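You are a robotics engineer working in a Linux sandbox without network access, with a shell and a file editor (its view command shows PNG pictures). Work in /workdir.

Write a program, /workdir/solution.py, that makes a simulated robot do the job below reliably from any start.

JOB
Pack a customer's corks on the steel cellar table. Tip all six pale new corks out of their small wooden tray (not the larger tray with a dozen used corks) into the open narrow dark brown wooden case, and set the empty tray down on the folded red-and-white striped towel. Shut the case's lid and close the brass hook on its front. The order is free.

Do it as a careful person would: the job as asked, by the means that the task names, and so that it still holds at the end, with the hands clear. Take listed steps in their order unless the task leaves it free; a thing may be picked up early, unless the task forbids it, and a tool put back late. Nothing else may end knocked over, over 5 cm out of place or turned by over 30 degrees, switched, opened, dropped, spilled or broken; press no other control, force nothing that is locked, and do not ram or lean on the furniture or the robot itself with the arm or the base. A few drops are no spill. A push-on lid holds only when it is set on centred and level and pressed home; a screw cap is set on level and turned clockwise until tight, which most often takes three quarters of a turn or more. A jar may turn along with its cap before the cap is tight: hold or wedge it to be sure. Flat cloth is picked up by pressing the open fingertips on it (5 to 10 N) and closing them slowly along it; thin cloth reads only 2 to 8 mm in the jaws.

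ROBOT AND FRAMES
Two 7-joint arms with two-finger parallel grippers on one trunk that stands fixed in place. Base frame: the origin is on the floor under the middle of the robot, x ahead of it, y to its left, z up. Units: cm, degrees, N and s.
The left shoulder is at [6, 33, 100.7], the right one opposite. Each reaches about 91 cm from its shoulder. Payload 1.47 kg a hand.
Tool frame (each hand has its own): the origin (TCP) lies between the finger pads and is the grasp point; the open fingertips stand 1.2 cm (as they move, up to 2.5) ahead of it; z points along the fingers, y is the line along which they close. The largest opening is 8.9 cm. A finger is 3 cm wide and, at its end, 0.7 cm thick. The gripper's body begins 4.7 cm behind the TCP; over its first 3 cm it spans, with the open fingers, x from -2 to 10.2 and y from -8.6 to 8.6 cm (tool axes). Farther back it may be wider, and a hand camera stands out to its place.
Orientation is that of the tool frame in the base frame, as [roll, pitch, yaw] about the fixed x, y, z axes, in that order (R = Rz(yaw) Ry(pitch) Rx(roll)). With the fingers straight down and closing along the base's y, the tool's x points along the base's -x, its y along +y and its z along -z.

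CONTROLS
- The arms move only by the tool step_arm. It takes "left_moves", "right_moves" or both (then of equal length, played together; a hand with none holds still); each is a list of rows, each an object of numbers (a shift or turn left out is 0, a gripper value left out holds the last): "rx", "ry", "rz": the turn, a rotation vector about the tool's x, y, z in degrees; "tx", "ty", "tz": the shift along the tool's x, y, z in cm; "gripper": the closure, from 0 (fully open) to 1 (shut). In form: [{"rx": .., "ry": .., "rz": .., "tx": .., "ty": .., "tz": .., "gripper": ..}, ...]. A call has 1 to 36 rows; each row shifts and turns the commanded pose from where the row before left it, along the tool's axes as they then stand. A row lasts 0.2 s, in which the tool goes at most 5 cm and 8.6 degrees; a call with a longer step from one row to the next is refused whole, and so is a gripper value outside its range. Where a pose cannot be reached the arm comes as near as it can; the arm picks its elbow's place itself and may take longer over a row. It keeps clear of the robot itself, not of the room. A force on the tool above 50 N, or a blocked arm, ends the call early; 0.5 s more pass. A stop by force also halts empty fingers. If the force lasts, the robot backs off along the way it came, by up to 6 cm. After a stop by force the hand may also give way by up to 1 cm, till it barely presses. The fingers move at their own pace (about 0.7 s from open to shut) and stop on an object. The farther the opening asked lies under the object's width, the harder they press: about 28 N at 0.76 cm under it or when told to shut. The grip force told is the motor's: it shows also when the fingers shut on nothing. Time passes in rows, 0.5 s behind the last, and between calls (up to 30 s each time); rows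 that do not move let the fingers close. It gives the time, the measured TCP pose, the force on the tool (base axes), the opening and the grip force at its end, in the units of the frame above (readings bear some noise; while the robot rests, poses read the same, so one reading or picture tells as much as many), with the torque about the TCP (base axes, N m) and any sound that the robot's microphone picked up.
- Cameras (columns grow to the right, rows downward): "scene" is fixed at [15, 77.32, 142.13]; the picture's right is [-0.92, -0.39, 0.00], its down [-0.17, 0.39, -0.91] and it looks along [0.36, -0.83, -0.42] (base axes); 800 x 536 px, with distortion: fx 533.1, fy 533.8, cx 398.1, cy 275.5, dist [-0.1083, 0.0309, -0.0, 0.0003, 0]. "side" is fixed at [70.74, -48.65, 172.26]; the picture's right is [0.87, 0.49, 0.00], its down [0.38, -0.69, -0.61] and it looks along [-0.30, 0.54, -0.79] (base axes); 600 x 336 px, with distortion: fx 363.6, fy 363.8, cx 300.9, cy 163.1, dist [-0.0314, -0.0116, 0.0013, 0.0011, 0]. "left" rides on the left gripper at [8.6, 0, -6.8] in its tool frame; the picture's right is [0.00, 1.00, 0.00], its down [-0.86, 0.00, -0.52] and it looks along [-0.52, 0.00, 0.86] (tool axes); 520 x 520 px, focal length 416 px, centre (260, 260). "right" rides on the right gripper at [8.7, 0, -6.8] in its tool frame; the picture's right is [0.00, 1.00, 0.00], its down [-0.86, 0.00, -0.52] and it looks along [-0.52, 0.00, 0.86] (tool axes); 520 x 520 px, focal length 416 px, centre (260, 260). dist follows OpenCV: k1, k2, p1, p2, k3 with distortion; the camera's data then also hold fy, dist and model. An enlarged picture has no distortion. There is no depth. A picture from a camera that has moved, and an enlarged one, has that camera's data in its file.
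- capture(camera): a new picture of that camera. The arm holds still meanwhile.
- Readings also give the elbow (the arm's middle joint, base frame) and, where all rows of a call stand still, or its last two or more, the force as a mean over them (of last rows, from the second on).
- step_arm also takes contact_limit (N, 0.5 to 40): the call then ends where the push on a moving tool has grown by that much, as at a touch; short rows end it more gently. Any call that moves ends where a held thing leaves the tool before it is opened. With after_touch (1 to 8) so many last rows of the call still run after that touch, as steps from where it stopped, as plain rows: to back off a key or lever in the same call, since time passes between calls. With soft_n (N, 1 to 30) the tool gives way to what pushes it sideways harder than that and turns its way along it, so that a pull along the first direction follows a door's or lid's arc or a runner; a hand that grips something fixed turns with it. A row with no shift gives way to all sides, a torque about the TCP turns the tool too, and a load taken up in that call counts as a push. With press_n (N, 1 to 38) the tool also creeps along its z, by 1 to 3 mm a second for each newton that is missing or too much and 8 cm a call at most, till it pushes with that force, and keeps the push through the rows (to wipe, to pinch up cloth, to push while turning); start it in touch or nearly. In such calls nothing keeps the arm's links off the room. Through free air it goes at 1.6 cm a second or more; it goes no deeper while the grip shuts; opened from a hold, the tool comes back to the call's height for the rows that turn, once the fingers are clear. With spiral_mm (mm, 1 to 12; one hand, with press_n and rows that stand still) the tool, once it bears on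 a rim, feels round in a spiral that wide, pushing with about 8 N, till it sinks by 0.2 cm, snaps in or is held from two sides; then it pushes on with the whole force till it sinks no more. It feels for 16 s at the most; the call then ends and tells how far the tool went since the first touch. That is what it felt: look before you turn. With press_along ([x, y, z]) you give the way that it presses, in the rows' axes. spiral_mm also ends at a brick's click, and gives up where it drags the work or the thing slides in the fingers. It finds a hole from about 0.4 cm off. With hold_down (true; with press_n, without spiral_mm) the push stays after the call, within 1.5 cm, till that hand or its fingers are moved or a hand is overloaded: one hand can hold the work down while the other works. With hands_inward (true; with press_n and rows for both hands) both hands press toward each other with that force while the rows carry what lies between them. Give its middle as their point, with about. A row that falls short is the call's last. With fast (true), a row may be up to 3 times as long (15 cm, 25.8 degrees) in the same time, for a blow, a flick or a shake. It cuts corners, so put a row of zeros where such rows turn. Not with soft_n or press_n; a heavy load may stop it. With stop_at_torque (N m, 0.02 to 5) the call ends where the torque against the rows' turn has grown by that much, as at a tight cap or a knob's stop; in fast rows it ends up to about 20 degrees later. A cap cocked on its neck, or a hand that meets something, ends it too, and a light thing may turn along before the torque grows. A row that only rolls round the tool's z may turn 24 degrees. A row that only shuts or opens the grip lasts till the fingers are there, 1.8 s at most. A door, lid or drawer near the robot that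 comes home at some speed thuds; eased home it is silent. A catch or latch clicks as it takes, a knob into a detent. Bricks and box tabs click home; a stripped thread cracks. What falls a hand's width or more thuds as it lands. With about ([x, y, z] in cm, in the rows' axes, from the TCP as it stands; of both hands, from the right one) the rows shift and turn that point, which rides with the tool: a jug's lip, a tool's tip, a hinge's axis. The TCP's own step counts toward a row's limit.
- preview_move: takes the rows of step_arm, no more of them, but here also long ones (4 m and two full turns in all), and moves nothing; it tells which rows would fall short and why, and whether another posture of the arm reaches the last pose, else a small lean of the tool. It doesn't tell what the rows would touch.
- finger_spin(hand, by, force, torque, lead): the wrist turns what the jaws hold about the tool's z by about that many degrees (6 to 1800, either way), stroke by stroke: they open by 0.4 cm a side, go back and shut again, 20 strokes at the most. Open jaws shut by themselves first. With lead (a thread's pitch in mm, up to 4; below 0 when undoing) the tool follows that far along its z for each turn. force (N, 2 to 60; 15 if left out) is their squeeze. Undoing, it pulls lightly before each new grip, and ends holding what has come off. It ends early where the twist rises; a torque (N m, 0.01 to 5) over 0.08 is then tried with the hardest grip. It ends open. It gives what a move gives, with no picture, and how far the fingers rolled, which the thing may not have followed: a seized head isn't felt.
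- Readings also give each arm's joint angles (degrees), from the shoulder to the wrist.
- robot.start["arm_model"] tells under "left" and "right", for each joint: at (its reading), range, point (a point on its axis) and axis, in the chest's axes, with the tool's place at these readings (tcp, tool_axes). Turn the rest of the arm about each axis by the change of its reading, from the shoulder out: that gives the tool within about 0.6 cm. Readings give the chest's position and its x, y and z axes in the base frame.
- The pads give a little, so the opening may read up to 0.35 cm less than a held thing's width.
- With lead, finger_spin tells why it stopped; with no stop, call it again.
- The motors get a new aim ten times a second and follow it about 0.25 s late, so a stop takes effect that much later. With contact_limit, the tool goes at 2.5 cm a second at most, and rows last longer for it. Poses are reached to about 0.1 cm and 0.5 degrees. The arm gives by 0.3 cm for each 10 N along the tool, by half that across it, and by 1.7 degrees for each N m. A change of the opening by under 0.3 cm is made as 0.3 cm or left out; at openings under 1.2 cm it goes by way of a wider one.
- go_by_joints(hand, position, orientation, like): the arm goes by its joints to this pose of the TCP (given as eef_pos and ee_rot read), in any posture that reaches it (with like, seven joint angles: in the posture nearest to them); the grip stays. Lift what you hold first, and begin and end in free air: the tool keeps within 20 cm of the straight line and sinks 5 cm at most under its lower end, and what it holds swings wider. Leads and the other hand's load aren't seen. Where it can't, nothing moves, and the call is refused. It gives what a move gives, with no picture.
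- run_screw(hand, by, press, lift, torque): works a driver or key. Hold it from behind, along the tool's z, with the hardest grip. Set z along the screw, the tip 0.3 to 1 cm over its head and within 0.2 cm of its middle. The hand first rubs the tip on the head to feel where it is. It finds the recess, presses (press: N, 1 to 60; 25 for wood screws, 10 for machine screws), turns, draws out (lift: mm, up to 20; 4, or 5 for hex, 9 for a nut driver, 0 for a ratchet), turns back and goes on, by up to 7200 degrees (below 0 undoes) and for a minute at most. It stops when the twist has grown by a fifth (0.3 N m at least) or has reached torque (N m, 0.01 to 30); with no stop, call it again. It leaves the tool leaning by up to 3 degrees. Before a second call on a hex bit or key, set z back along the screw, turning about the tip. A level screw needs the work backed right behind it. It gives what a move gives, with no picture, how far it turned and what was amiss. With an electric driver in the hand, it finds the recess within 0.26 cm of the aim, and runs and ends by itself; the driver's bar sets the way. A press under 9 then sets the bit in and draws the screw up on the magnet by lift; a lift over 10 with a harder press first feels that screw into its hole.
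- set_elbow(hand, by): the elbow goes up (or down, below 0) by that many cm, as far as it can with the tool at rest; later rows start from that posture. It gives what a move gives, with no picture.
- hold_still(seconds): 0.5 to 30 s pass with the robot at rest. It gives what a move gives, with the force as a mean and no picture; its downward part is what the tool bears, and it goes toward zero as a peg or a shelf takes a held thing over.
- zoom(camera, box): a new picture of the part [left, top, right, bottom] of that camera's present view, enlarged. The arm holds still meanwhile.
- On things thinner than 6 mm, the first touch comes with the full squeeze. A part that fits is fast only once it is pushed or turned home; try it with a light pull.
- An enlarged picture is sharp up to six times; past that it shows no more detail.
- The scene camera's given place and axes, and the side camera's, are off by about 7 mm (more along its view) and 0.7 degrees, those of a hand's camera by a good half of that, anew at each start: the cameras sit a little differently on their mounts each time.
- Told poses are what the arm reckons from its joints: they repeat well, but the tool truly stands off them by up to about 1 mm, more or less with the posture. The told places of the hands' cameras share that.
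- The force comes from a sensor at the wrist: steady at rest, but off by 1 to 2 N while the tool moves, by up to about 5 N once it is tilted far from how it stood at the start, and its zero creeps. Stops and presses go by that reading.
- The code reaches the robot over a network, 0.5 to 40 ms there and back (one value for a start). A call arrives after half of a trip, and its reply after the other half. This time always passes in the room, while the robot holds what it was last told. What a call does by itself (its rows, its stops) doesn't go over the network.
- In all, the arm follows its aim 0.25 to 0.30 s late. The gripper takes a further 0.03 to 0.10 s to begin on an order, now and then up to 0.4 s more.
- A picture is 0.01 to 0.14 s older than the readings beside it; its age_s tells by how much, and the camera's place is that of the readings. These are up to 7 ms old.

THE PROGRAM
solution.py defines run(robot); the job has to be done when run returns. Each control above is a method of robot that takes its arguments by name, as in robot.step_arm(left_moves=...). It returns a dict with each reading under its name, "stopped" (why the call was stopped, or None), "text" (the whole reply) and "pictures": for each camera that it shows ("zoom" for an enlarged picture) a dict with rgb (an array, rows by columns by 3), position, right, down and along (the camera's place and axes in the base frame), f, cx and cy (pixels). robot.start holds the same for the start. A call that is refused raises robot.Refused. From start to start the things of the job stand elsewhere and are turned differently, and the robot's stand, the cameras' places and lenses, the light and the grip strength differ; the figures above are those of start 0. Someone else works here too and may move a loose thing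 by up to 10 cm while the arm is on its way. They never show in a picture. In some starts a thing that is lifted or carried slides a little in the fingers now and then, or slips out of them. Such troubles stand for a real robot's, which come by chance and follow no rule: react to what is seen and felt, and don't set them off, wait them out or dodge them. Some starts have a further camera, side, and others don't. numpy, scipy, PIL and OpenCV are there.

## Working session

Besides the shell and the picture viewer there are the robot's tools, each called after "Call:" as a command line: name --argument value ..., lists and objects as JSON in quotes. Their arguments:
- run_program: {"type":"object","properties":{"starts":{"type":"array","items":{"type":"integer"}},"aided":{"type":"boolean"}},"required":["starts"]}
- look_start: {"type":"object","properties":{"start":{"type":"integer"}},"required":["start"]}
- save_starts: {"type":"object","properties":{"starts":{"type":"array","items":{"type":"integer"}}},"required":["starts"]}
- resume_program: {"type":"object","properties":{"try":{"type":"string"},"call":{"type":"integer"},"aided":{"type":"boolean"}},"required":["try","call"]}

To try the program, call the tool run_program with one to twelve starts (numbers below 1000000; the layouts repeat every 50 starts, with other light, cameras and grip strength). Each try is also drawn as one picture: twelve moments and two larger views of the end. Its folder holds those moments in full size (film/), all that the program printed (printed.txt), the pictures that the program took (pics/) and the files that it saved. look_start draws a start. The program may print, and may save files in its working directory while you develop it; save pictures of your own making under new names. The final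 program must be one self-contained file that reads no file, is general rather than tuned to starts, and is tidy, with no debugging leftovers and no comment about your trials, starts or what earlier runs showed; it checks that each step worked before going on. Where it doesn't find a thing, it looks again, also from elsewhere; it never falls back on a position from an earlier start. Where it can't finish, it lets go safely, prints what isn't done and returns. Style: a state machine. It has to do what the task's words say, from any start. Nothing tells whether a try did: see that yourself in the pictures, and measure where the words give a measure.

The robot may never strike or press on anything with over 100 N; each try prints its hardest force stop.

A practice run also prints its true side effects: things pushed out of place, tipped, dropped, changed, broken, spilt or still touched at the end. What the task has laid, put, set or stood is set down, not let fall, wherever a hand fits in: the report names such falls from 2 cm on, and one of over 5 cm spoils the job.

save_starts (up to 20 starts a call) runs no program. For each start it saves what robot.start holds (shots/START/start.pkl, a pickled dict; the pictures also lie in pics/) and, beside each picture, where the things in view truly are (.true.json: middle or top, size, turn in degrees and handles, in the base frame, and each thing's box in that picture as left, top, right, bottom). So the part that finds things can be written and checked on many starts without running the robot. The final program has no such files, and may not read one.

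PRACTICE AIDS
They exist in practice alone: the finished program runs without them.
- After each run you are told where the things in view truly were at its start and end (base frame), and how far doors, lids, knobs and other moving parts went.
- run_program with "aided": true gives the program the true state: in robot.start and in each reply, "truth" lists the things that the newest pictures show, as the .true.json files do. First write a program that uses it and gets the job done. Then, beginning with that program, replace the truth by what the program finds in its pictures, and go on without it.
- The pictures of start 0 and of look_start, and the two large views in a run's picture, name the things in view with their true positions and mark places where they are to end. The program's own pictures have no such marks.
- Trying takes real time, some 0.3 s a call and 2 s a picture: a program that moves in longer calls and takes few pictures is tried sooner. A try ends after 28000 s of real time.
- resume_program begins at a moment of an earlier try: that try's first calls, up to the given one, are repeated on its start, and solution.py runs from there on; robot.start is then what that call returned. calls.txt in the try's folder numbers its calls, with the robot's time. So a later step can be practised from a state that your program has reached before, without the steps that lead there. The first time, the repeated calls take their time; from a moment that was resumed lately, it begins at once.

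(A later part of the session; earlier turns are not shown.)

```bash
cd /workdir && cat src/f_*.py src/e_*.py
```

```text
# ---------------------------------------------------------------- the arms

ROW = "tx", "ty", "tz", "rx", "ry", "rz"
SAFE_HEIGHT = TABLE + 26
ARM_LENGTH = 64                         # from the shoulder to the middle of the wrist
EASY_POSTURE = [15, -15, 0, 95, 0, 100, -165]   # the elbow in the arm's upright plane, free to come forward
WRIST_BACK, WRIST_ASIDE = 24.7, 7.6     # where that middle lies from the TCP, along the tool and across it


class Setback(Exception):
    """A step did not work out; the job goes on from a fresh look."""


class FellShort(Setback):
    """An arm did not get to where it was sent."""


def closure(opening):
    return float(np.clip(1 - opening / FULL_WIDTH, 0, 1))


class Arm:
    def __init__(self, robot, readings, side):
        self.robot, self.readings, self.side = robot, readings, side
        self.sign = 1 if side == "left" else -1
        self.shoulder = np.array([6, 33 * self.sign, 100.7])
        self.midway = turn(z=-90 * self.sign) @ DOWN
        self.mount, self.white = np.eye(4), None
        self.grip = None                # the tool's pose in the frame of the thing that it holds
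        self.held = None                # the width of the part between its fingers

    @property
    def pose(self):
        axes = Rotation.from_euler("xyz", self.readings[self.side + "_ee_rot"], degrees=True).as_matrix()
        return frame(axes, self.readings[self.side + "_eef_pos"])

    @property
    def width(self):
        return self.readings[self.side + "_width"]

    @property
    def load(self):
        return self.pose @ inv(self.grip)

    def blocks(self):
        return [block.at(self.pose) for block in HAND + fingers(self.width)]

    def grips(self, width):
        return -0.3 - 0.1 * width < self.width - width < 0.5

    def can_reach(self, pose):
        x, y, z = place(inv(pose), self.shoulder)
        return np.hypot(np.hypot(x, y) - WRIST_ASIDE, z + WRIST_BACK) < ARM_LENGTH

    def near(self, pose):
        """The pose, drawn back toward the robot as far as the arm's length asks."""
        return next(filter(self.can_reach, (shift(x=-back) @ pose for back in np.arange(0, 30, 0.25))), pose)

    def raised(self, pose):
        return self.near(shift(z=max(0, SAFE_HEIGHT - pose[2, 3])) @ pose)

    def play(self, rows, **limits):
        """Run rows; tells whether a touch ended them."""
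        for first in range(0, len(rows), 36):
            reply = self.robot.step_arm(**{self.side + "_moves": rows[first:first + 36]}, **limits)
            self.readings.update(reply)
            if self.grip is not None and not self.grips(self.held):
                self.grip = self.held = None
                raise Setback(f"the {self.side} hand lost its hold")
            if reply["stopped"] and not limits:
                raise Setback(f"the {self.side} arm was stopped: {reply['stopped']}")
            if reply["stopped"]:
                return True
        return False

    def rows(self, poses, step, swing):
        way = [self.pose, *subdivided([self.pose, *poses], step, swing)]
        return [dict(zip(ROW, difference(start, end).tolist())) for start, end in zip(way, way[1:])]

    def at(self, pose):
        miss = difference(self.pose, pose)
        return norm(miss[:3]) < 0.8 and norm(miss[3:]) < 4

    def move(self, *poses, step=4.5, swing=8, opening=None):
        rows = self.rows(poses, step, swing)
        if opening is not None:
            rows[0]["gripper"] = closure(opening)
        self.play(rows)
        if not self.at(poses[-1]) and norm(difference(self.pose, poses[-1])[:3]) < 2.5:
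            self.play(self.rows(poses[-1:], 1, 3))
        if not self.at(poses[-1]):
            raise FellShort(f"the {self.side} arm fell short of its aim")

    def rise(self, height, **options):
        self.move(self.near(shift(z=height) @ self.pose), **options)

    def feel(self, pose, force, step=1.0):
        """Go gently toward a pose; tells whether something was touched."""
        return self.play(self.rows([pose], step, 8), contact_limit=force)

    def travel(self, pose, opening=None):
        """Go near a pose over the top of everything, turning the wrist the way that it can go."""
        start, end = self.raised(self.pose), self.raised(pose)
        way = [start, end]
        if norm(difference(start, end)[3:]) > 125:
            way.insert(1, shift(*(start + end)[:3, 3] / 2) @ self.midway)
        self.move(*map(self.near, subdivided([self.pose, *way, self.near(pose)], 4, 7.5)), opening=opening)

    def look_out(self, x, y, z, opening=FULL_WIDTH):
        """Go to a place on this arm's side from where its camera overlooks the table, and unwind the joints."""
        yaw = np.clip(1.6 * (y - 24), 0, 35)
        pose = self.near(shift(x, y * self.sign, z) @ turn(x=-10 * self.sign) @ turn(z=yaw * self.sign) @ INWARD)
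        with contextlib.suppress(FellShort):
            self.travel(pose, opening)
        shoulder_turn, _, arm_twist, *_ = self.readings[self.side + "_joint angles"]
        if not self.at(pose) or z > SAFE_HEIGHT and abs(shoulder_turn - arm_twist - EASY_POSTURE[0]) > 45:
            angles = Rotation.from_matrix(pose[:3, :3]).as_euler("xyz", degrees=True)
            self.readings.update(self.robot.go_by_joints(
                hand=self.side, position=pose[:3, 3].tolist(), orientation=angles.tolist(), like=EASY_POSTURE))

    def set_opening(self, opening):
        self.grip = self.held = None
        self.play([{"gripper": closure(opening)}])

    def picture(self):
        return self.robot.capture(camera=self.side)["pictures"][self.side]


# ---------------------------------------------------------------- tool poses and paths

DOWN = turn(x=180)                      # fingers down, camera on the far side
INWARD = turn(z=180) @ DOWN             # fingers down, camera on the robot's side
SLANTED = turn(y=-45) @ DOWN            # fingers down and ahead, camera above them
PINCH_WIDTH = 1.6
CORK_PLAY = 1.3                         # how much wider than a cork the fingers open for it
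FRONT_LIMIT = 4.8                       # how near to the open lid the tray may come, along the case's x
PERCH_Y = -6.5                          # where the case's front and end walls bear the tray
HAND_POINTS = np.vstack([block.points() for block in HAND + [Box((-1.6, 1.6), (-2.2, 2.2), (-4.7, 2.4))]])
TRAY_POINTS = TRAY.points()


def eased(path, count):
    return [path(share) for share in smooth(np.arange(1, count + 1) / count)]


def levelled(tray):
    return shift(*tray[:3, 3]) @ turn(z=heading(tray @ turn(z=90)) - 90)


def half_extents(tray):
    return np.abs(tray[:2, :2]) @ TRAY.extents[:2, 1]


def pinch(quarter, along, lean, side):
    """The tool in the tray's frame, astride a wall; side +1 or -1 says which way along it the camera stands."""
    wall = turn(z=90 * quarter) @ shift(x=WALL / 2 - TRAY.extents[quarter % 2, 1])
    tips = shift(0, along, WALL + 0.08 + 1.6 * abs(sin(lean)))
    return wall @ tips @ turn(x=side * lean) @ turn(z=90 * side) @ DOWN @ shift(z=-fingertip(PINCH_WIDTH))


def on_short_wall(grip):
    return abs(grip[1, 1]) > 0.7


def wall_facing(tray, inward):
    """The wall from which the way into the tray is nearest to a direction."""
    return max(range(4), key=lambda quarter: (tray @ turn(z=90 * quarter))[:3, 0] @ inward)


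def gaps_in_wall(quarter):
    """Places along a wall, first those between the standing corks."""
    return (0, -1.8, 1.8, -3.8) if quarter % 2 else (-2.25, 2.25, -4.6, 0)


def room(tray, grip):
    """How far a held tray, given in the case's frame, and the hand are from the case."""
    return clearance(np.vstack([place(tray, TRAY_POINTS), place(tray @ grip, HAND_POINTS)]), case_blocks())


def free_way(tool, margin):
    """Whether the hand can come to a pose in the case's frame, clear of the case and the table."""
    points = np.vstack([place(tool @ shift(z=-back), HAND_POINTS) for back in (0, 4, 8)])
    return clearance(points, case_blocks()) > margin and points[:, 2].min() > 0.1


def cork_grips(corks):
    """Ways to grip one of some corks on the table as (cork, tool pose, width), those with most room first."""
    ways = []
    for cork, (lean, spin) in itertools.product(corks, grid((0, -15, 30), (0, 180, 90, 270))):
        standing = abs(cork[2, 0]) > 0.7
        width = CORK_LENGTH if spin % 180 and not standing else CORK_WIDTH
        tips = shift(*cork[:2, 3], TABLE + 0.45 + 1.6 * abs(sin(lean))) @ turn(z=heading(cork @ turn(z=90)) + 90 + spin)
        tool = tips @ turn(y=-lean) @ DOWN @ shift(z=-fingertip(width))
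        jaws = [block.at(tool) for block in fingers(width + CORK_PLAY)]
        gaps = [clearance(place(other, np.outer((-1.2, 0, 1.2), X)), jaws) for other in corks if other is not cork]
        ways.append((min([1.5, *gaps]), cork, tool, width))
    return [way[1:] for way in sorted(ways, key=lambda way: -way[0])]


def low_path(tray, grip, front=FRONT_LIMIT):
    """Tray poses just above the table, round the lid to beside the case, in the case's frame."""
    pose = tray
    half = half_extents(pose)
    goal = np.array([min(pose[0, 3], front - half[0]), max(pose[1, 3], -14.3 - half[1])])
    path = [pose]
    while norm(goal - pose[:2, 3]) > 0.3:
        x, y = np.clip(goal - pose[:2, 3], -0.5, 0.5)
        steps = [step @ pose for step in (shift(y=y), shift(x=x)) if norm(step[:3, 3]) > 0.01]
        needed = min(1.5, room(pose, grip)) - 1e-6
        steps = [step for step in steps if room(step, grip) >= needed]
        if not steps:
            break
        pose = steps[0]
        path.append(pose)
    return path[::4] + [pose]


def path_over_case(start, spin):
    """Tray poses up from beside the case and over its end, turning by spin degrees, in the case's frame."""
    x, y, z = start[:3, 3]
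    height = RIM + 3

    def over(share):
        turned = turn(z=heading(start) + spin * np.clip((share - 0.25) / 0.75, 0, 1))
        front = FRONT_LIMIT - half_extents(turned)[0]
        return shift(np.interp(share, (0, 0.25), (x, front)), np.interp(share, (0, 0.55), (y, PERCH_Y)), height) @ turned

    return eased(lambda share: shift(z=(height - z) * share) @ start, 5) + eased(over, 14 + int(abs(spin) / 7))


def pouring(tilt):
    """The tray in the case's frame, tipped over a long wall that stays just above the opening."""
    late = smooth((tilt - 65) / 35)
    turned = turn(z=8 + 22 * late) @ turn(x=4 * late) @ turn(y=tilt)
    lowest = place(turned, grid([0], (-7.5, 7.5), (-2.2, 0)))[:, 2].min()
    return shift(-1.5 + 0.2 * late, 1 + 3 * late, RIM + 0.8 - lowest) @ turned @ shift(-6.5, 0, -2.2)


LID_SECTION = np.vstack([Box(block.extents[0], (-7.5, -7.5), block.extents[2]).points(0.1) for block in (LID, TAB)])


def fork(angle, extra=0.0):
    """The tool in the case's frame, and its opening, with the lid's tab loosely between the fingers."""
    pitch = np.interp(angle, (0, 60, LID_OPEN), (50, 53, 55))
    depth = np.interp(angle, (0, 15, 50, 78, LID_OPEN), (1.3, 1.4, 2.6, 2.9, 3.6))
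    tab = shift(*place(hinge(angle), (-13, -7.5, 1.1))) @ turn(y=pitch - 90) @ turn(z=90) @ DOWN
    section = place(inv(tab) @ hinge(angle), LID_SECTION)
    between = section[section[:, 2] < depth + 0.2, 1]
    opening = min(8.8, np.ptp(between) + 0.6 + extra)
    return tab @ shift(0, between.max() + 0.3 + (extra - opening) / 2, depth - fingertip(opening)), opening


def pushing_hook(angle):
    """The shut fingers in the case's frame, with a tip's edge against the hook's arm."""
    touch = place(hook_pivot(angle), (-0.35, 1.6, 4.3)) + (0, 0.62, -0.85)
    return shift(*touch) @ SLANTED @ shift(-1.6, 0, -2.5)
```

```bash
cd /workdir && cat src/a_*.py src/b_*.py
```

```text
import contextlib
import copy
import itertools
from collections import Counter, namedtuple

import cv2
import numpy as np
from scipy.spatial.transform import Rotation

inv = np.linalg.inv
norm = np.linalg.norm
X, Y, Z = np.eye(3)


# ---------------------------------------------------------------- geometry

def sin(degrees):
    return np.sin(np.radians(degrees))


def cos(degrees):
    return np.cos(np.radians(degrees))


def frame(axes=np.eye(3), origin=(0, 0, 0)):
    pose = np.eye(4)
    pose[:3, :3], pose[:3, 3] = axes, origin
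    return pose


def shift(x=0.0, y=0.0, z=0.0):
    return frame(origin=(x, y, z))


def turn(x=0.0, y=0.0, z=0.0):
    """A turn by the rotation vector (x, y, z) in degrees."""
    return frame(Rotation.from_rotvec([x, y, z], degrees=True).as_matrix())


def twist(steps):
    """The pose, or poses, given by a shift and a rotation vector."""
    steps = np.asarray(steps, float)
    poses = np.zeros(steps.shape[:-1] + (4, 4))
    poses[..., :3, :3] = Rotation.from_rotvec(steps[..., 3:], degrees=True).as_matrix()
    poses[..., :3, 3], poses[..., 3, 3] = steps[..., :3], 1
    return poses


def difference(start, end):
    """The shift and rotation vector from one pose to another, in the first one's axes."""
    step = inv(start) @ end
    return np.r_[step[:3, 3], Rotation.from_matrix(step[:3, :3]).as_rotvec(degrees=True)]


def subdivided(poses, step, swing):
    """The way along some poses, without the first, in steps of at most so many cm and degrees."""
    way = []
    for start, end in zip(poses, poses[1:]):
        whole = difference(start, end)
        count = int(np.ceil(max(norm(whole[:3]) / step, norm(whole[3:]) / swing, 1)))
        way.extend(start @ twist(np.outer(np.arange(1, count + 1) / count, whole)))
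    return way


def place(pose, points):
    """Points given in a frame, or in each of a stack of frames, as seen from outside."""
    origin = pose[:3, 3] if pose.ndim == 2 else pose[:, None, :3, 3]
    return np.asarray(points, float) @ pose[..., :3, :3].swapaxes(-1, -2) + origin


def heading(pose):
    return np.degrees(np.arctan2(pose[1, 0], pose[0, 0]))


def slope(pose):
    return np.degrees(np.arccos(np.clip(pose[2, 2], -1, 1)))


def smooth(share):
    share = np.clip(share, 0, 1)
    return share * share * (3 - 2 * share)


def grid(*axes):
    return np.array(list(itertools.product(*axes)), float)


class Box:
    """A block given by its extents along the axes of a frame."""

    def __init__(self, x, y, z, pose=np.eye(4)):
        self.extents = np.array([x, y, z], float)
        self.pose = pose

    def at(self, pose):
        return Box(*self.extents, pose @ self.pose)

    def points(self, spacing=1.0):
        axes = [np.linspace(low, high, 2 + int((high - low) / spacing)) for low, high in self.extents]
        return place(self.pose, grid(*axes))

    def distance(self, points):
        local = place(inv(self.pose), points)
        low, high = self.extents.T
        return norm(np.maximum(0, np.maximum(low - local, local - high)), axis=-1)

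    def crossed(self, eye, points, reach=1.0):
        """Whether the rays from the eye, reach times as long as to the points, meet the block."""
        start = place(inv(self.pose), eye)
        rays = place(inv(self.pose), points) - start
        times = (self.extents.T[:, None] - start) / np.where(rays == 0, 1e-9, rays)
        enter, leave = times.min(0).max(1), times.max(0).min(1)
        return (enter < leave) & (leave > 0) & (enter < reach)


def clearance(points, boxes):
    return min(box.distance(points).min() for box in boxes)


# ---------------------------------------------------------------- pictures

# A tone is (brightness, red over green, green over blue), all as logarithms.
TONES = np.array([[1 / 3, 1 / 3, 1 / 3], [1, -1, 0], [0, 1, -1]])


def light(rgb):
    """Pixel values with the camera's flattening of bright colours undone."""
    return (rgb + 6) / (1 - 0.7 * (rgb / 255) ** 2)


def white_of(rgb):
    """The colour of the bare steel, which is the least reddish of what is bright."""
    pixels = cv2.GaussianBlur(np.float32(rgb), (0, 0), 1.5).reshape(-1, 3)
    pixels = pixels[pixels.mean(1) >= min(70, np.median(pixels.mean(1)))]
    redness = light(pixels[:, 0]) / light(pixels[:, 2])
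    low, high = np.percentile(redness, [3, 25])
    return np.median(pixels[(redness >= low) & (redness <= high)], 0)


def camera_pose(picture):
    return frame(np.transpose([picture["right"], picture["down"], picture["along"]]), picture["position"])


def sample(image, pixels):
    rows = np.float32(np.clip(pixels, -9, 9999)).reshape(-1, pixels.shape[-2], 2)
    parts = [cv2.remap(image, rows[first:first + 30000], None, cv2.INTER_LINEAR, borderMode=cv2.BORDER_REPLICATE)
             for first in range(0, len(rows), 30000)]
    return np.concatenate(parts).reshape(pixels.shape[:-1] + image.shape[2:])


class View:
    """A picture without its colour cast, its camera, and the blocks known to be in the way."""

    def __init__(self, picture, pose, white, blinds=()):
        self.pose, self.eye, self.blinds = pose, pose[:3, 3], list(blinds)
        self.focal = picture["f"]
        self.centre = np.array([picture["cx"], picture["cy"]]) - 0.5
        self.colour = (cv2.GaussianBlur(np.float32(picture["rgb"]), (0, 0), 0.7) + 6) / np.float32(white + 6)
        self.tones = np.log(light(cv2.GaussianBlur(np.float32(picture["rgb"]), (0, 0), 1.2)) / light(white)) @ TONES.T
        self.size = np.array(self.colour.shape[1::-1])

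    def project(self, points):
        local = place(inv(self.pose), points)
        return self.centre + self.focal * local[..., :2] / np.maximum(local[..., 2:], 1e-3)

    def rays(self, pixels):
        flat = (pixels - self.centre) / self.focal
        return np.c_[flat, np.ones(len(flat))] @ self.pose[:3, :3].T

    def frames(self, pixels):
        return ((pixels > 4) & (pixels < self.size - 5)).all(-1)

    def behind(self, blinds):
        """The same view with more blocks in the way."""
        view = copy.copy(self)
        view.blinds = self.blinds + blinds
        return view

    def hides(self, points):
        hidden = np.zeros(len(points), bool)
        for blind in self.blinds:
            hidden |= blind.crossed(self.eye, points)
        return hidden

    def shows(self, points):
        return self.frames(self.project(points)) & ~self.hides(points)

    def likeness(self, *bands):
        """For each pixel, from 0 to 1, how well its tone lies in one of the bands (lowest tone, highest tone)."""
        margins = [(np.minimum(self.tones - low, high - self.tones) / [0.3, 0.08, 0.08]).min(2) for low, high in bands]
        return np.float32(np.clip(np.max(margins, 0) + 0.5, 0, 1))


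# ---------------------------------------------------------------- fitting outlines to pictures

# edges(eye) gives rows of (point, direction, inward normal); contrast holds the changes of tone
# that may mark the way inward across an edge.
Shape = namedtuple("Shape", "edges contrast")
Match = namedtuple("Match", "pose quality seen")
SCATTER = np.vstack([np.zeros(6), np.random.default_rng(0).normal(size=(399, 6))])


def segment(start, end, inward, spacing=0.35):
    start, end = np.array(start, float), np.array(end, float)
    length = norm(end - start)
    count = max(2, int(length / spacing))
    points = start + np.outer((np.arange(count) + 0.5) / count, end - start)
    return np.hstack([points, np.tile(np.r_[(end - start) / length, inward], (count, 1))])


def moved(pose, edges):
    return np.hstack([place(pose, edges[:, :3]), edges[:, 3:6] @ pose[:3, :3].T, edges[:, 6:] @ pose[:3, :3].T])


def silhouette(box, eye, rounding=0.15):
    """The edges of a block with rounded edges that stand against the background."""
    eye = place(inv(box.pose), eye)
    low, high = box.extents.T
    edges = []
    for axis, sides in itertools.product(range(3), grid((-1, 1), (-1, 1))):
        side = np.insert(sides, axis, 0)
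        corner = np.where(side > 0, high, low)
        if np.count_nonzero(side * (eye - corner) > 0) == 1:
            outward = np.cross(np.eye(3)[axis], eye - corner)
            outward *= np.sign(outward @ side) / norm(outward)
            ends = np.tile(corner + rounding * (outward - side), (2, 1))
            ends[:, axis] = low[axis] + 0.3, high[axis] - 0.3
            edges.append(segment(*ends, -outward))
    return moved(box.pose, np.vstack(edges))


class Probe:
    """The edges of a shape that a view shows, ready to be compared with the picture."""

    def __init__(self, view, shape, pose):
        edges = shape.edges(place(inv(pose), view.eye))
        self.view, self.contrast, self.total = view, shape.contrast @ TONES, len(edges)
        edges = edges[view.shows(place(pose, edges[:, :3]))]
        self.points = edges[:, :3]
        self.pixels, ahead, within = (self.project(pose, way) for way in (0, 0.01 * edges[:, 3:6], 0.01 * edges[:, 6:]))
        self.along = (ahead - self.pixels) / (norm(ahead - self.pixels, axis=1, keepdims=True) + 1e-12)
        across = self.along[:, ::-1] * [1, -1]
        self.inward = across * np.sign((across * (within - self.pixels)).sum(1, keepdims=True))
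        self.scale = view.focal / norm(place(pose, self.points) - view.eye, axis=1)

    def project(self, poses, offset=0):
        return self.view.project(place(poses, self.points + offset))

    def strength(self, change):
        return norm(np.maximum(change @ self.contrast.T, 0), axis=-1)

    def scores(self, poses):
        """How well the picture has edges where each pose puts them; the wider the poses scatter, the coarser."""
        pixels = self.project(poses)
        reach = np.clip(0.5 * (pixels * self.inward).sum(-1).std(0), 1.5, 0.45 * self.scale + 1.5)[:, None]
        inner, outer = (sample(self.view.colour, pixels + way * reach * self.inward) for way in (1, -1))
        return np.tanh(self.strength(2 * (inner - outer) / (inner + outer)) / 3).sum(1)

    def offsets(self, tolerance):
        """For each edge point, the pixels inward to the picture's nearest edge, and its weight."""
        steps = np.arange(-7, 7.1, 0.5)
        across = self.pixels[:, None] + steps[:, None] * self.inward[:, None]
        profile = np.mean([sample(self.view.colour, across + k * self.along[:, None]) for k in range(-2, 3)], 0)
        strength = self.strength((profile[:, 4:] - profile[:, :-4]) / profile.mean(1, keepdims=True))
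        before, here, after = strength[:, :-2], strength[:, 1:-1], strength[:, 2:]
        offsets = steps[3:-3] + 0.25 * (before - after) / np.minimum(before - 2 * here + after, -1e-6)
        peaks = (here >= before) & (here > after) & (here > 0.35)
        offsets = np.where(peaks, offsets, 0)
        weights = peaks * np.tanh(here / 1.2) / (1 + (offsets / tolerance[:, None]) ** 2)
        best = np.arange(len(weights)), weights.argmax(1)
        return offsets[best], weights[best]


def probes_of(sights, pose):
    probes = [Probe(view, shape, pose) for view, shape in sights]
    return [probe for probe in probes if len(probe.points) > 4]


def fit(sights, guess, spread, search=6):
    """Fit a pose to pairs of (view, shape); spread is the guess's uncertainty as a shift and a turn."""
    spread = np.array(spread, float) + 1e-4
    step, cloud = np.zeros(6), SCATTER * spread
    for _ in range(search):
        steps = step + cloud
        probes, poses = probes_of(sights, guess @ twist(step)), guess @ twist(steps)
        scores = sum(probe.scores(poses) for probe in probes) - 0.5 * ((steps / spread) ** 2).sum(1)
        best = steps[np.argsort(-scores)[:20]]
        step = best[:5].mean(0)
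        cloud = SCATTER @ np.linalg.cholesky(1.5 * np.cov(best.T) + np.diag((0.03 * spread) ** 2)).T
    for slack in (2.5, 2, 1.5, 1, 1):
        stiffness, pull, quality, seen = np.diag(spread ** -2), -step / spread ** 2, [], 0
        for probe in probes_of(sights, guess @ twist(step)):
            tolerance = slack * np.clip(0.08 * probe.scale, 1, 2)
            offsets, weights = probe.offsets(tolerance)
            nudged = probe.project(guess @ twist(step + 0.01 * np.eye(6)))
            slopes = ((nudged - probe.pixels) * probe.inward).sum(-1) / 0.01
            weighted = 0.2 * slopes * weights / tolerance ** 2
            stiffness += weighted @ slopes.T
            pull += weighted @ offsets
            quality += list(weights)
            seen += len(weights) / probe.total / len(sights)
        step = step + np.linalg.solve(stiffness, pull)
    return Match(guess @ twist(step), sum(quality) / max(len(quality), 1), seen)


def candidates(view, likeness, inside, outside, poses, count):
    """The poses, well apart, that best put the inside points on a colour and the outside points off it."""
    pixels = grid(*map(np.arange, view.size[::-1] // 4))[:, ::-1] * 4 + 1.5
    hidden = view.hides(view.eye + 18 * view.rays(pixels)).reshape(view.size[::-1] // 4)
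    evidence = (likeness - 0.25) * cv2.resize(np.float32(~hidden), tuple(map(int, view.size)))
    evidence = cv2.copyMakeBorder(evidence[1:-1, 1:-1], 1, 1, 1, 1, cv2.BORDER_CONSTANT, value=0)
    if not len(poses):
        return []
    scores = np.concatenate([sample(evidence, view.project(place(part, inside))).mean(1)
                             - sample(evidence, view.project(place(part, outside))).mean(1)
                             for part in np.array_split(poses, len(poses) // 4000 + 1)])
    found = []
    while len(found) < count and scores.max() > 0.15:
        found.append(poses[scores.argmax()])
        near = norm(poses[:, :3, 3] - found[-1][:3, 3], axis=1) < 4
        alike = np.abs((poses[:, :3, :3] * found[-1][:3, :3]).sum(1)).min(1) > cos(30)
        scores[near & alike] = -1
    return found
```

```bash
cd /workdir && cat src/c_*.py src/d_*.py; cat debug.py drop.py build.sh mkdrop.sh rep.py
```

```text
# ---------------------------------------------------------------- the hands' own shape

FULL_WIDTH = 8.88
BLACK = np.array([[-4.0, 0, 0], [0, -5.0, 0]])

# The outline of one finger as its hand's camera sees it, in the tool frame: start, end, inward.
OPEN_FINGER = [((1.6, 5.17, -0.7), (1.6, 5.17, 0.6), -Y), ((1.4, 4.7, 1.105), (1.4, 5.05, 1.105), -Z),
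               ((1.1, 4.44, 0.95), (-0.9, 4.44, 0.942), -Z), ((-1.39, 4.44, 0.4), (-1.39, 4.44, -1.5), X)]
SHUT_FINGER = [((1.4, 0.2, 2.343), (1.4, 0.55, 2.343), -Z), ((1.6, 0.606, 1.8), (1.6, 0.606, 0.45), -Y),
               ((1.0, 0.8, 0.976), (1.0, 1.2, 0.976), -Z), ((1.0, 1.273, 0.7), (1.0, 1.273, -1.3), -Y)]

HAND = [Box((-3.3, 3.3), (-6, 6), (-15, -4.7)), Box((-5.9, -3.3), (-2.5, 2.5), (-12.5, -8.4)),
        Box((3.3, 11.6), (-1.3, 1.3), (-10, -6.5))]


def fingertip(width):
    """How far the fingertips stand ahead of the TCP at an opening."""
    return 2.5 - 5.5 * (1 - np.sqrt(1 - (width / 13.8) ** 2))


def fingers(width):
    half, tip = width / 2, fingertip(width)
    parts = [((half - 0.15, half + 1.55), (tip - 4.5, tip + 0.15)), ((half / 2, half + 3.5), (-8, tip - 3.3))]
    return [Box((-1.8, 1.8), sorted(side * np.array(y)), z) for side in (-1, 1) for y, z in parts]


def camera_mount(shots, white):
    """The correction of a hand camera's told pose, from pairs of (picture, tool pose), open and shut."""
    sights = []
    for (picture, tool), finger in zip(shots, (OPEN_FINGER, SHUT_FINGER)):
        edges = np.vstack([segment(*np.multiply(line, (1, side, 1)), 0.06) for line in finger for side in (-1, 1)])
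        edges = moved(inv(camera_pose(picture)) @ tool, edges)
        sights.append((View(picture, np.eye(4), white), Shape(lambda eye, edges=edges: edges, BLACK)))
    match = fit(sights, np.eye(4), (0.35, 0.35, 0.45, 0.35, 0.35, 0.35), search=9)
    return match._replace(pose=inv(match.pose))


# ---------------------------------------------------------------- the things

TABLE = 88.0
STEEL = (-1.5, -0.12, -0.15), (2.0, 0.17, 0.2)
ON_TABLE = np.array([1, 1, 0, 0, 0, 2.5])
OFF_LEVEL = np.array([0, 0, 1, 4, 4, 0])
IN_FINGERS = np.array([0.4, 0.7, 0.8, 9, 2.5, 1.5])

# The case's frame: origin under its middle, x toward the hinge, y to the left, z up.
BODY = Box((-5.5, 5.5), (-12.5, 12.5), (0, 7.5))
HOOK_SWEEP = Box((-8.5, -5.5), (-2.2, 6.3), (1.8, 7.3))
RIM, LID_OPEN = 7.5, 105
LID = Box((-11.2, -0.2), (-12.5, 12.5), (0, 1.6))
TAB = Box((-13, -11.2), (-10, -5), (0.9, 1.4))
PIN = Box((-12.6, -11.2), (-0.7, 0.7), (-0.2, 1.3))
DARK = np.array([[-4.5, 0, 0], [0, 8.0, 0]])
BROWN = (-3.5, 0.16, 0.0), (-0.65, 0.75, 0.6)

# The tray's frame: origin under its middle, y along its longer side.
TRAY = Box((-6.5, 6.5), (-7.5, 7.5), (0, 2.2))
LOADED_TRAY = Box((-6.8, 6.8), (-7.8, 7.8), (0, 2.8))
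WALL = 0.6
PALE = np.array([[8.0, 0, 0], [0, 0, 12.0]])
WOOD = (-1.25, 0.05, 0.22), (1.8, 0.75, 0.85)

# The hook's frame: origin on its pivot, axes those of the case when it is closed.
HOOK_ARM = Box((-1.2, -0.2), (0.9, 1.6), (0.5, 5.3))
HOOK_HEAD = Box((-1.2, -0.2), (-0.6, 1.6), (4.6, 5.3))
BRASS = np.array([[3.0, 0, 0], [0, 0, 6.0]])

CORKS, CORK_LENGTH, CORK_WIDTH = 6, 4.4, 2.4
SHADED_CORK = (-2.6, 0.2, 0.5), (-0.8, 0.9, 1.3)
WINE = (-2.6, 0.4, -0.7), (0.0, 3.0, 0.08)

TOWEL_TOP = TABLE + 1.7
SUPPORTS = TABLE, TOWEL_TOP, TABLE + RIM
RED = (-2.4, 0.8, -0.4), (1.0, 3.0, 0.45)


def hinge(angle):
    return shift(5.7, 0, RIM) @ turn(y=angle)


def hook_pivot(angle):
    return shift(-5.5, 0, 4.5) @ turn(x=-angle)


def case_blocks(angle=LID_OPEN):
    return [BODY, LID.at(hinge(angle)), TAB.at(hinge(angle)), PIN.at(hinge(angle)), HOOK_SWEEP]


def joint_shape(blocks, others, contrast, rounding=0.15):
    """The common silhouette of some blocks, but for where other blocks lie beside it."""
    def edges(eye):
        lines = np.vstack([silhouette(block, eye, rounding) for block in blocks])
        beside = lines[:, :3] - 0.3 * lines[:, 6:]
        return lines[~np.any([block.crossed(eye, beside, 9) for block in blocks + others], 0)]

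    return Shape(edges, contrast)


def case_shape(angle=LID_OPEN):
    blocks = case_blocks(angle)
    return joint_shape(blocks[:2], blocks[2:], DARK)


def tray_edges(eye):
    edges = [silhouette(TRAY, eye)]
    for quarter in range(4):
        wall = turn(z=90 * quarter)
        out, half = (7.5, 5.5) if quarter % 2 else (6.5, 6.5)
        edges.append(moved(wall, segment((out - WALL, -half, 2.2), (out - WALL, half, 2.2), X)))
        if place(inv(wall), eye)[0] > out:
            edges.append(moved(wall, segment((out, -half, 2.2), (out, half, 2.2), -X)))
    return np.vstack(edges)


def cork_edges(eye):
    """The silhouette of a cork whose length lies along x."""
    radius, half = CORK_WIDTH / 2, CORK_LENGTH / 2
    toward = np.degrees(np.arctan2(eye[2], eye[1]))
    edges = [moved(turn(x=toward + side), segment((0.3 - half, radius, 0), (half - 0.3, radius, 0), -Y))
             for side in (-88, 88)]
    for end, angle in grid((-1, 1), range(0, 360, 20)):
        outward = np.array([0, cos(angle), sin(angle)])
        point = end * half * X + radius * outward
        if (eye - point) @ outward * (eye - point)[0] * end < 0:
            edges.append(np.r_[point, np.cross(X, outward), -point])
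    return np.vstack(edges)


TRAY_SHAPE, CORK_SHAPE = Shape(tray_edges, PALE), Shape(cork_edges, PALE)


# ---------------------------------------------------------------- finding the things

NOTHING = Match(None, 0, 0)


def best_of(matches):
    return max([NOTHING, *matches], key=lambda match: (match.quality - 0.35) * min(match.seen, 0.8))


def sure(match):
    return match.quality > 0.42 and match.seen > 0.15


def discounted(match, support):
    """A match marked down where other evidence, from 0 to 1, does not support it."""
    return match._replace(quality=match.quality * smooth(support))


def ring(half_x, half_y, height):
    points = grid(np.linspace(-half_x, half_x, 7), np.linspace(-half_y, half_y, 7), [height])
    return points[(np.abs(points[:, :2]) > [half_x - 0.01, half_y - 0.01]).any(1)]


def share(view, likeness, points):
    """How much of a colour there is at those of the points that the view shows."""
    points = points[view.shows(points)]
    return sample(likeness, view.project(points)).mean() if len(points) else 0.0


def spread_over(view, colour, attitudes, spacing):
    """Some poses, repeated all over those parts of the table where a view shows a colour."""
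    middle = np.mean(attitudes, 0)[:3, 3]
    places = grid(np.arange(25, 95, spacing), np.arange(-65, 55, spacing), [0])
    pixels = view.project(places + middle)
    places = places[view.frames(pixels) & (sample(cv2.dilate(view.likeness(colour), np.ones((31, 31))), pixels) > 0.5)]
    poses = np.tile(attitudes, (len(places), 1, 1, 1))
    poses[..., :3, 3] += places[:, None]
    return poses.reshape(-1, 4, 4)


def fit_case(view, guess, angle, spread=0.5):
    return fit([(view, case_shape(angle))], guess, spread * ON_TABLE)


def find_case(view, angle):
    poses = spread_over(view, BROWN, [shift(z=TABLE) @ turn(z=yaw) for yaw in range(-40, 41, 10)], 1.3)
    if not len(poses):
        return NOTHING
    lid = place(hinge(angle), grid((-10, -6, -2), (-11, -4, 4, 11), [0.8]))
    inside = np.vstack([grid((-4.5, 0, 4.5), (-11.3, -6, 6, 11.3), (1, 6.5)), lid])
    around = case_shape(angle).edges(view.eye - poses[:, :3, 3].mean(0))[::6]
    brown = view.likeness(BROWN)
    guesses = candidates(view, 1.25 * brown - 0.25, inside, around[:, :3] - 1.5 * around[:, 6:], poses, count=6)
    matches = [fit_case(view, guess, angle, 1.5) for guess in guesses]
    return best_of(discounted(match, share(view, brown, place(match.pose, inside)) / 0.75) for match in matches)


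def lid_angle(view, case):
    """The lid's angle and the match of the case that together fit the picture best."""
    angles = (0, 5, 10, 17, 25, 40, 60, 80, 95, LID_OPEN)
    matches = [fit([(view, case_shape(angle))], case, 0.5 * ON_TABLE, search=3) for angle in angles]
    return max(zip(angles, matches), key=lambda pair: pair[1].quality)


def hook_closed(view, case):
    shape = joint_shape([HOOK_ARM, HOOK_HEAD], [], BRASS, 0.05)
    match = fit([(view, shape)], case @ hook_pivot(0), (0.08, 0.08, 0.05, 6, 0, 0))
    return match.quality > 0.55 and abs(difference(case, match.pose)[3]) < 6


def fit_tray(view, guess, spread=0.6):
    """Fit a tray that stands on something; it is taken as level where it nearly is."""
    match = fit([(view, TRAY_SHAPE)], guess, spread * (ON_TABLE + OFF_LEVEL), search=8)
    x, y, z = match.pose[:3, 3]
    support = min(SUPPORTS, key=lambda height: abs(height - z))
    if abs(z - support) < 0.85 and slope(match.pose) < 3.5:
        level = shift(x, y, support) @ turn(z=heading(match.pose))
        return fit([(view, TRAY_SHAPE)], level, 0.3 * ON_TABLE, search=3)
    return match


def as_small_tray(view, match):
    """Mark a match down unless it is wood inside, ends at its walls and holds no wine-stained corks."""
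    wood = view.likeness(WOOD)
    floor = place(match.pose, grid(np.arange(-5, 5.1, 0.3), np.arange(-6, 6.1, 0.3), [2]))
    contrast = share(view, wood, floor) - share(view, wood, place(match.pose, ring(8, 9, 1.5)))
    stained = share(view, view.likeness(WINE), floor) > 0.003
    return discounted(match, 0 if stained else contrast / 0.5)


def find_tray(view, poses, spread, count):
    guesses = candidates(view, view.likeness(WOOD), ring(5.6, 6.6, 2), ring(8, 9, 1.5), poses, count)
    rough = best_of(as_small_tray(view, fit([(view, TRAY_SHAPE)], guess, spread)) for guess in guesses)
    return rough if rough is NOTHING else as_small_tray(view, fit_tray(view, rough.pose, 0.4))


def find_level_tray(view, height):
    poses = spread_over(view, WOOD, [shift(z=height) @ turn(z=yaw) for yaw in range(0, 180, 10)], 1.0)
    return find_tray(view, poses, 1.2 * ON_TABLE, count=4)


def find_leaning_tray(view, case):
    """Look for a tray that has one edge down and leans on the case."""
    attitudes = [shift(z=TABLE + 0.5 + 7 * sin(tilt)) @ turn(z=yaw) @ turn(y=tilt) @ turn(z=edge)
                 for yaw, tilt, edge in grid(range(0, 360, 15), (28, 48), (0, 90))]
    poses = spread_over(view, WOOD, attitudes, 1.0)
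    return find_tray(view, poses[BODY.at(case).distance(poses[:, :3, 3]) < 9], ON_TABLE + 1.5 * OFF_LEVEL, count=12)


def plan_view(view, likeness, plane, half_x, half_y, cell):
    """A colour as it lies on the plane of a frame: the points, its likeness there, and which are seen."""
    rows, columns = np.arange(-half_x, half_x + 0.01, cell), np.arange(-half_y, half_y + 0.01, cell)
    points = place(plane, grid(rows, columns, [0]))
    seen = np.float32(view.shows(points)).reshape(len(rows), len(columns))
    points = points.reshape(seen.shape + (3,))
    return points, sample(likeness, view.project(points)) * seen, seen


def stencil(length, width, angle, cell, size):
    """A turned rectangle in the middle of a square plan of cells."""
    cells = grid(*[np.arange(-size, size + 1) * cell] * 2)
    margin = (np.array([length, width]) / 2 - np.abs(cells @ turn(z=angle)[:2, :2])).min(1)
    return np.float32(np.clip(margin / cell + 0.5, 0, 1)).reshape(2 * size + 1, -1)


def correlate(plan, kernel):
    return cv2.filter2D(plan, -1, kernel, borderType=cv2.BORDER_CONSTANT)


def find_towel(view):
    cell, best, best_score = 0.4, NOTHING, 0
    points, red, seen = plan_view(view, view.likeness(RED), shift(60, 5, TOWEL_TOP - 0.6), 40, 55, cell)
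    evidence = (cv2.morphologyEx(red, cv2.MORPH_CLOSE, np.ones((7, 7))) - 0.2) * seen
    for angle in range(0, 90, 3):
        square = cv2.GaussianBlur(stencil(15, 15, angle, cell, 30), (0, 0), 2) * (cell / 15) ** 2
        scores = correlate(evidence, square)
        spot = np.unravel_index(scores.argmax(), scores.shape)
        if scores[spot] > best_score:
            best_score, shown = scores[spot], correlate(seen, square)[spot]
            best = Match(shift(*points[spot]) @ turn(z=angle), best_score / max(shown, 0.25), shown)
    return best


def corks_in_plan(points, cork, seen, cell):
    """Poses of the corks, lying or standing, that best cover the cork-coloured parts of a plan."""
    size = int(3 / cell)
    attitudes = [turn(z=angle) for angle in range(0, 180, 15)] + [turn(y=90)]
    stencils = [stencil(CORK_LENGTH, CORK_WIDTH, angle, cell, size) for angle in range(0, 180, 15)]
    stencils.append(stencil(CORK_WIDTH, CORK_WIDTH, 0, cell, size))

    def best_spot(others):
        taken = np.zeros(np.add(cork.shape, 2 * size), np.float32)
        for kind, row, column in others:
            taken[row:row + 2 * size + 1, column:column + 2 * size + 1] += cv2.dilate(stencils[kind], np.ones((3, 3)))
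        evidence = cork * (taken[size:-size, size:-size] < 0.5) - (seen - cork) - 0.02
        gains = np.array([correlate(evidence, kernel) for kernel in stencils]) * cell ** 2
        return np.unravel_index(gains.argmax(), gains.shape), gains.max()

    spots = []
    while len(spots) < CORKS:
        spot, gain = best_spot(spots)
        if gain < 2:
            break
        spots.append(spot)
        for index in range(len(spots)):
            spots[index] = best_spot(spots[:index] + spots[index + 1:])[0]
    return [shift(*points[row, column]) @ attitudes[kind] for kind, row, column in spots]


def count_corks(view, case):
    """How many corks can be told apart inside the case; some may lie under others."""
    walls = [Box((-5.5, -4.8), (-12.5, 12.5), (0, RIM)), Box((-5.5, 5.5), (11.8, 12.5), (0, RIM)),
             Box((-5.5, 5.5), (-12.5, -11.8), (0, RIM))]
    view = view.behind([wall.at(case) for wall in walls])
    plan = plan_view(view, view.likeness(WOOD, SHADED_CORK), case @ shift(z=2.2), 5.2, 12.2, 0.2)
    return len(corks_in_plan(*plan, 0.2))


def fit_cork(view, guess):
    """Fit a cork that lies or stands on the table near a guess, marked down unless it is pale and has steel round it."""
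    x, y = guess[:2, 3]
    lying = shift(x, y, TABLE + CORK_WIDTH / 2) @ turn(z=heading(guess))
    standing = shift(x, y, TABLE + CORK_LENGTH / 2) @ turn(y=90)
    match = best_of([fit([(view, CORK_SHAPE)], lying, (0.5, 0.5, 0, 0, 0, 15)),
                     fit([(view, CORK_SHAPE)], standing, (0, 0.8, 0.8, 0, 0, 0))])
    if match is NOTHING:
        return match
    body = place(match.pose, grid(np.linspace(-2, 2, 9), *[np.linspace(-0.7, 0.7, 4)] * 2))
    around = place(shift(*match.pose[:2, 3], TABLE), ring(4, 4, 0.5))
    pale, on_steel = share(view, view.likeness(WOOD), body), share(view, view.likeness(STEEL), around)
    return discounted(match, min(pale / 0.9, on_steel / 0.4, match.seen / 0.9))


def find_strays(view, case):
    """Matches of the new corks that lie on the table round the case."""
    view = view.behind([block.at(case) for block in case_blocks()])
    points, cork, seen = plan_view(view, view.likeness(WOOD), case @ shift(-6, -4, CORK_WIDTH / 2), 19, 39, 0.3)
    _, labels, sizes, _ = cv2.connectedComponentsWithStats(np.uint8(cork > 0.5))
    cork *= sizes[labels, cv2.CC_STAT_AREA] * 0.3 ** 2 < 70
    return [fit_cork(view, guess) for guess in corks_in_plan(points, cork, seen, 0.3)]


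import pickle,time,traceback
LOG=[];TXT=[];CUR={}
def say(*a): TXT.append(' '.join(str(x) for x in a))
def f1(v): return np.round(np.asarray(v,float),1).tolist()
def _truth(name):
    for t in CUR.get('truth') or []:
        if t['name']==name: return t
_look=Job.look
def _picture(self):
    r=self.robot.capture(camera=self.side);CUR['truth']=r.get('truth');pic=dict(r['pictures'][self.side]);pic['jpg']=cv2.imencode('.png',pic.pop('rgb'))[1];j=CUR['job']
    LOG.append(dict(tag=CUR.get('state'),cam=self.side,pic=pic,truth=r.get('truth') or [],t=self.readings['t'],mount=self.mount,white=self.white,case=j.case,tray=j.tray,towel=j.towel,lid=j.lid,grips=(j.left.grip,j.right.grip),read={k:v for k,v in self.readings.items() if k not in('pictures','truth','text','arm_model')}))
    o=f"  #{len(LOG)-1} {self.side[0]}"
    for n in('presentation case','folded tea towel','cork tray'):
        t=_truth(n)
        if not t: continue
        held=[a for a in(j.left,j.right) if a.held==WALL]
        if n=='cork tray' and held:
            CUR.pop(n,0);L=held[0].load;d=place(inv(L),t['centre'])-[0,0,1.1]
            if np.abs(d).max()>.45 or abs(slope(L)-t['tilt'])>3.5: o+=f" SLID {f1(d)} tilt {t['tilt']} vs {slope(L):.0f}"
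            continue
        v=np.r_[t['centre'],t['yaw']/5,t['tilt']/5]
        if n in CUR and np.abs(v-CUR[n]).max()>.35: o+=f" {n[-5:]} MOVED {f1(v[:3]-CUR[n][:3])} yaw {5*(v[3]-CUR[n][3]):.0f} tilt {t['tilt']}"
        CUR[n]=v
    say(o);return r['pictures'][self.side]
Arm.picture=_picture
_sure=sure
def sure(m):
    r=_sure(m)
    o=f" [{m.quality:.2f} {m.seen:.2f}{'' if r else ' NO'}]"
    if not TXT[-1].endswith(o): TXT[-1]+=o
    return r
def _wrap(name,what=None):
    f=getattr(Job,name)
    def g(self,*a,**k):
        r=f(self,*a,**k);w=what or a[1];t=_truth({'case':'presentation case','tray':'cork tray','towel':'folded tea towel'}[w]);P=getattr(self,w)
        TXT[-1]+=f' {w}'+('' if r else ' FAIL')
        if t and P is not None and r: TXT[-1]+=str(f1(np.r_[place(P,[0,0,1.1])[:2]-t['centre'][:2],(heading(P)-t['yaw']+45)%90-45]))
        return r
    setattr(Job,name,g)
_cc=count_corks
def count_corks(*a):
    n=_cc(*a);TXT[-1]+=f' corks {n}';return n
_fc=Job.fetch_cork
def fetch_cork(self,a,c,t,w,y):
    say('  !! fetch',f1(place(inv(self.case),c[:3,3])),w,f1(t[:3,0]),y);return _fc(self,a,c,t,w,y)
Job.fetch_cork=fetch_cork
_wrap('see_case','case');_wrap('see_tray','tray');_wrap('see_towel','towel');_wrap('still_there')
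def _state(name):
    f=getattr(Job,name)
    def g(self):
        CUR['state']=name;say(name,self.left.readings['t'])
        try: return f(self)
        except Exception as e: say('  !!',repr(e),*[(a.side[0],f1(a.pose[:3,3]),f1(a.readings[a.side+'_joint angles'])) for a in self.arms if 'short' in str(e)]);raise
    g.__name__=name;setattr(Job,name,g)
for n in STATES: _state(n)
_play=Arm.play
class _R:
    def __init__(s,r): s.r=r;s.start=r.start;s.Refused=r.Refused
    def go_by_joints(s,**k):
        r=s.r.go_by_joints(**k);say('   joints',k['hand'],r[k['hand']+'_joint angles'],r['stopped']);return r
    def capture(s,**k): return s.r.capture(**k)
    def step_arm(s,**k):
        r=s.r.step_arm(**k);h='left' if 'left_moves' in k else 'right'
        if r.get('heard') or r['stopped'] or np.abs(r[h+'_force']).max()>6: say('   ',h[0],r['t'],f1(r[h+'_force']),r[h+'_width'],r.get('heard') or '',(r['stopped'] or '')[:70])
        return r
_print=print
def print(*a): _print(*a);say('>',*a)
def run(robot):
    j=CUR['job']=Job(_R(robot))
    try: j.work()
    except Exception: say(traceback.format_exc());raise
    finally:
        say('end',j.left.readings['t'],'cpu',round(time.process_time()))
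        open('debug.txt','w').write('\n'.join(TXT)+'\n');pickle.dump(dict(log=LOG),open('log.pkl','wb'))

# dev only: let the tray fall at a chosen moment, keyed on the case's true place
import json
PLAN=json.load(open('/workdir/plan.json')) if False else __PLAN__
_step=_R.step_arm
def _drop(s,**k):
    j=CUR['job'];h='left' if 'left_moves' in k else 'right';arm=getattr(j,h)
    if 'key' not in CUR and _truth('presentation case'):
        c=_truth('presentation case')['centre'];CUR['key']=min(PLAN,key=lambda p:abs(p[0]-c[0])+abs(p[1]-c[1]))
    p=CUR.get('key')
    if p and not CUR.get('dropped') and arm.grip is not None and CUR['state']==p[2] and 'contact_limit' not in k:
        P=arm.pose;rows=k[h+'_moves']
        for i,r in enumerate(rows):
            P=P@twist([r.get(n,0) for n in ROW]);T=inv(j.case)@P@inv(arm.grip);x,y,z=T[:3,3];tilt=slope(T)
            if eval(p[3]):
                CUR['dropped']=1;_step(s,**{h+'_moves':rows[:i+1]});say('   DROP',h,f1([x,y,z,tilt]))
                _step(s,**{h+'_moves':[{'gripper':closure(3.2)}]+[{}]*4})
                r=_step(s,**{h+'_moves':[{'gripper':1.0}]})
                if p[4:] and p[4]=='end': CUR['stop']=1
                return r
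    return _step(s,**k)
_R.step_arm=_drop
_next=Job.next_step
def next_step(self):
    if CUR.get('stop'):
        T=inv(self.case)
        for t in CUR['truth']:
            if t['name'] in('cork tray','new cork'): say('   TRUE',t['name'],f1(place(T,t['centre'])),'tilt',t['tilt'],'yaw',t['yaw'])
        say('   EST',f1(difference(self.case,self.tray)));return None
    return _next(self)
Job.next_step=next_step
#!/bin/bash
cd /workdir
cat src/[a-g]_*.py > solution.py
if [ "$1" != final ]; then
  python3 - <<'P' >> solution.py
import re
s=open('/workdir/src/g_job.py').read()
print("\nSTATES="+repr(sorted(set(re.findall(r'self\.(\w+)\b(?!\()',s))&set(re.findall(r'def (\w+)\(self\):',s))-{'grip_on_table','grip_on_case'})))
P
  cat debug.py >> solution.py
  [ -n "$2" ] && cat "$2" >> solution.py
fi
python3 -c "import solution" && python3 -m pyflakes solution.py 2>/dev/null | head
#!/bin/bash
# usage: mkdrop.sh "start:state:cond[:end]" ...
cd /workdir
python3 - "$@" <<'Q'
import sys,glob,json
plan=[]
for a in sys.argv[1:]:
    k,*rest=a.split(':')
    for f in glob.glob(f'shots/{int(k)%50}/pics/*.true.json'):
        j=json.load(open(f));j=j if isinstance(j,list) else j.get('things',j)
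        c=[t['centre'] for t in j if t['name']=='presentation case']
        if c: plan.append([*c[0][:2],*rest]);break
open('extra.py','w').write(open('drop.py').read().replace('__PLAN__',repr(plan)))
Q
./build.sh dev extra.py
import sys,glob,re
for f in sorted(glob.glob(f'/workdir/runs/{sys.argv[1]}_*/debug.txt')):
    L=open(f).read().split('\n');o=[];seq=[]
    for l in L:
        if l and l[0] not in ' >': seq.append(l.split()[0]);continue
        if 'joints' in l and '!!' not in l: continue
        big=[x for x in re.findall(r'(?:case|tray)\[([^\]]*)\]',l) if max(abs(float(v))/k for v,k in zip(x.split(','),(.55,.55,1.5)))>1]
        big+=[x for x in re.findall(r'towel\[([^\]]*)\]',l) if max(abs(float(v)) for v in x.split(',')[:2])>1.3]
        low=[q for q in re.findall(r'\[(\d\.\d\d) [\d.]+\] ?(?:case|tray|towel|$)',l) if float(q)<.5 and seq[-1]!='count']
        F=re.match(r'    [lr] \S+ \[([^\]]*)\]',l);hard=F and max(abs(float(v)) for v in F.group(1).split(','))>8
        if big or low or hard or re.search('MOVED|SLID|FAIL|!!|Not |File|Error',l) or (F and 'stopped in' not in l and not(seq[-1] in('pour','shut') and 'thud' in l)): o.append(f'   {seq[-1]} '+l.strip()[:150])
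    std='calibrate survey pick carry take pour set_down count shut hook hook end'
    s=' '.join(seq);print(f.split('/')[-2],'std' if s==std else 'std+steady' if s==std.replace('carry','carry steady') else s,re.findall(r'corks \d','\n'.join(L)),L[-2]);
    if o: print('\n'.join(o))
```

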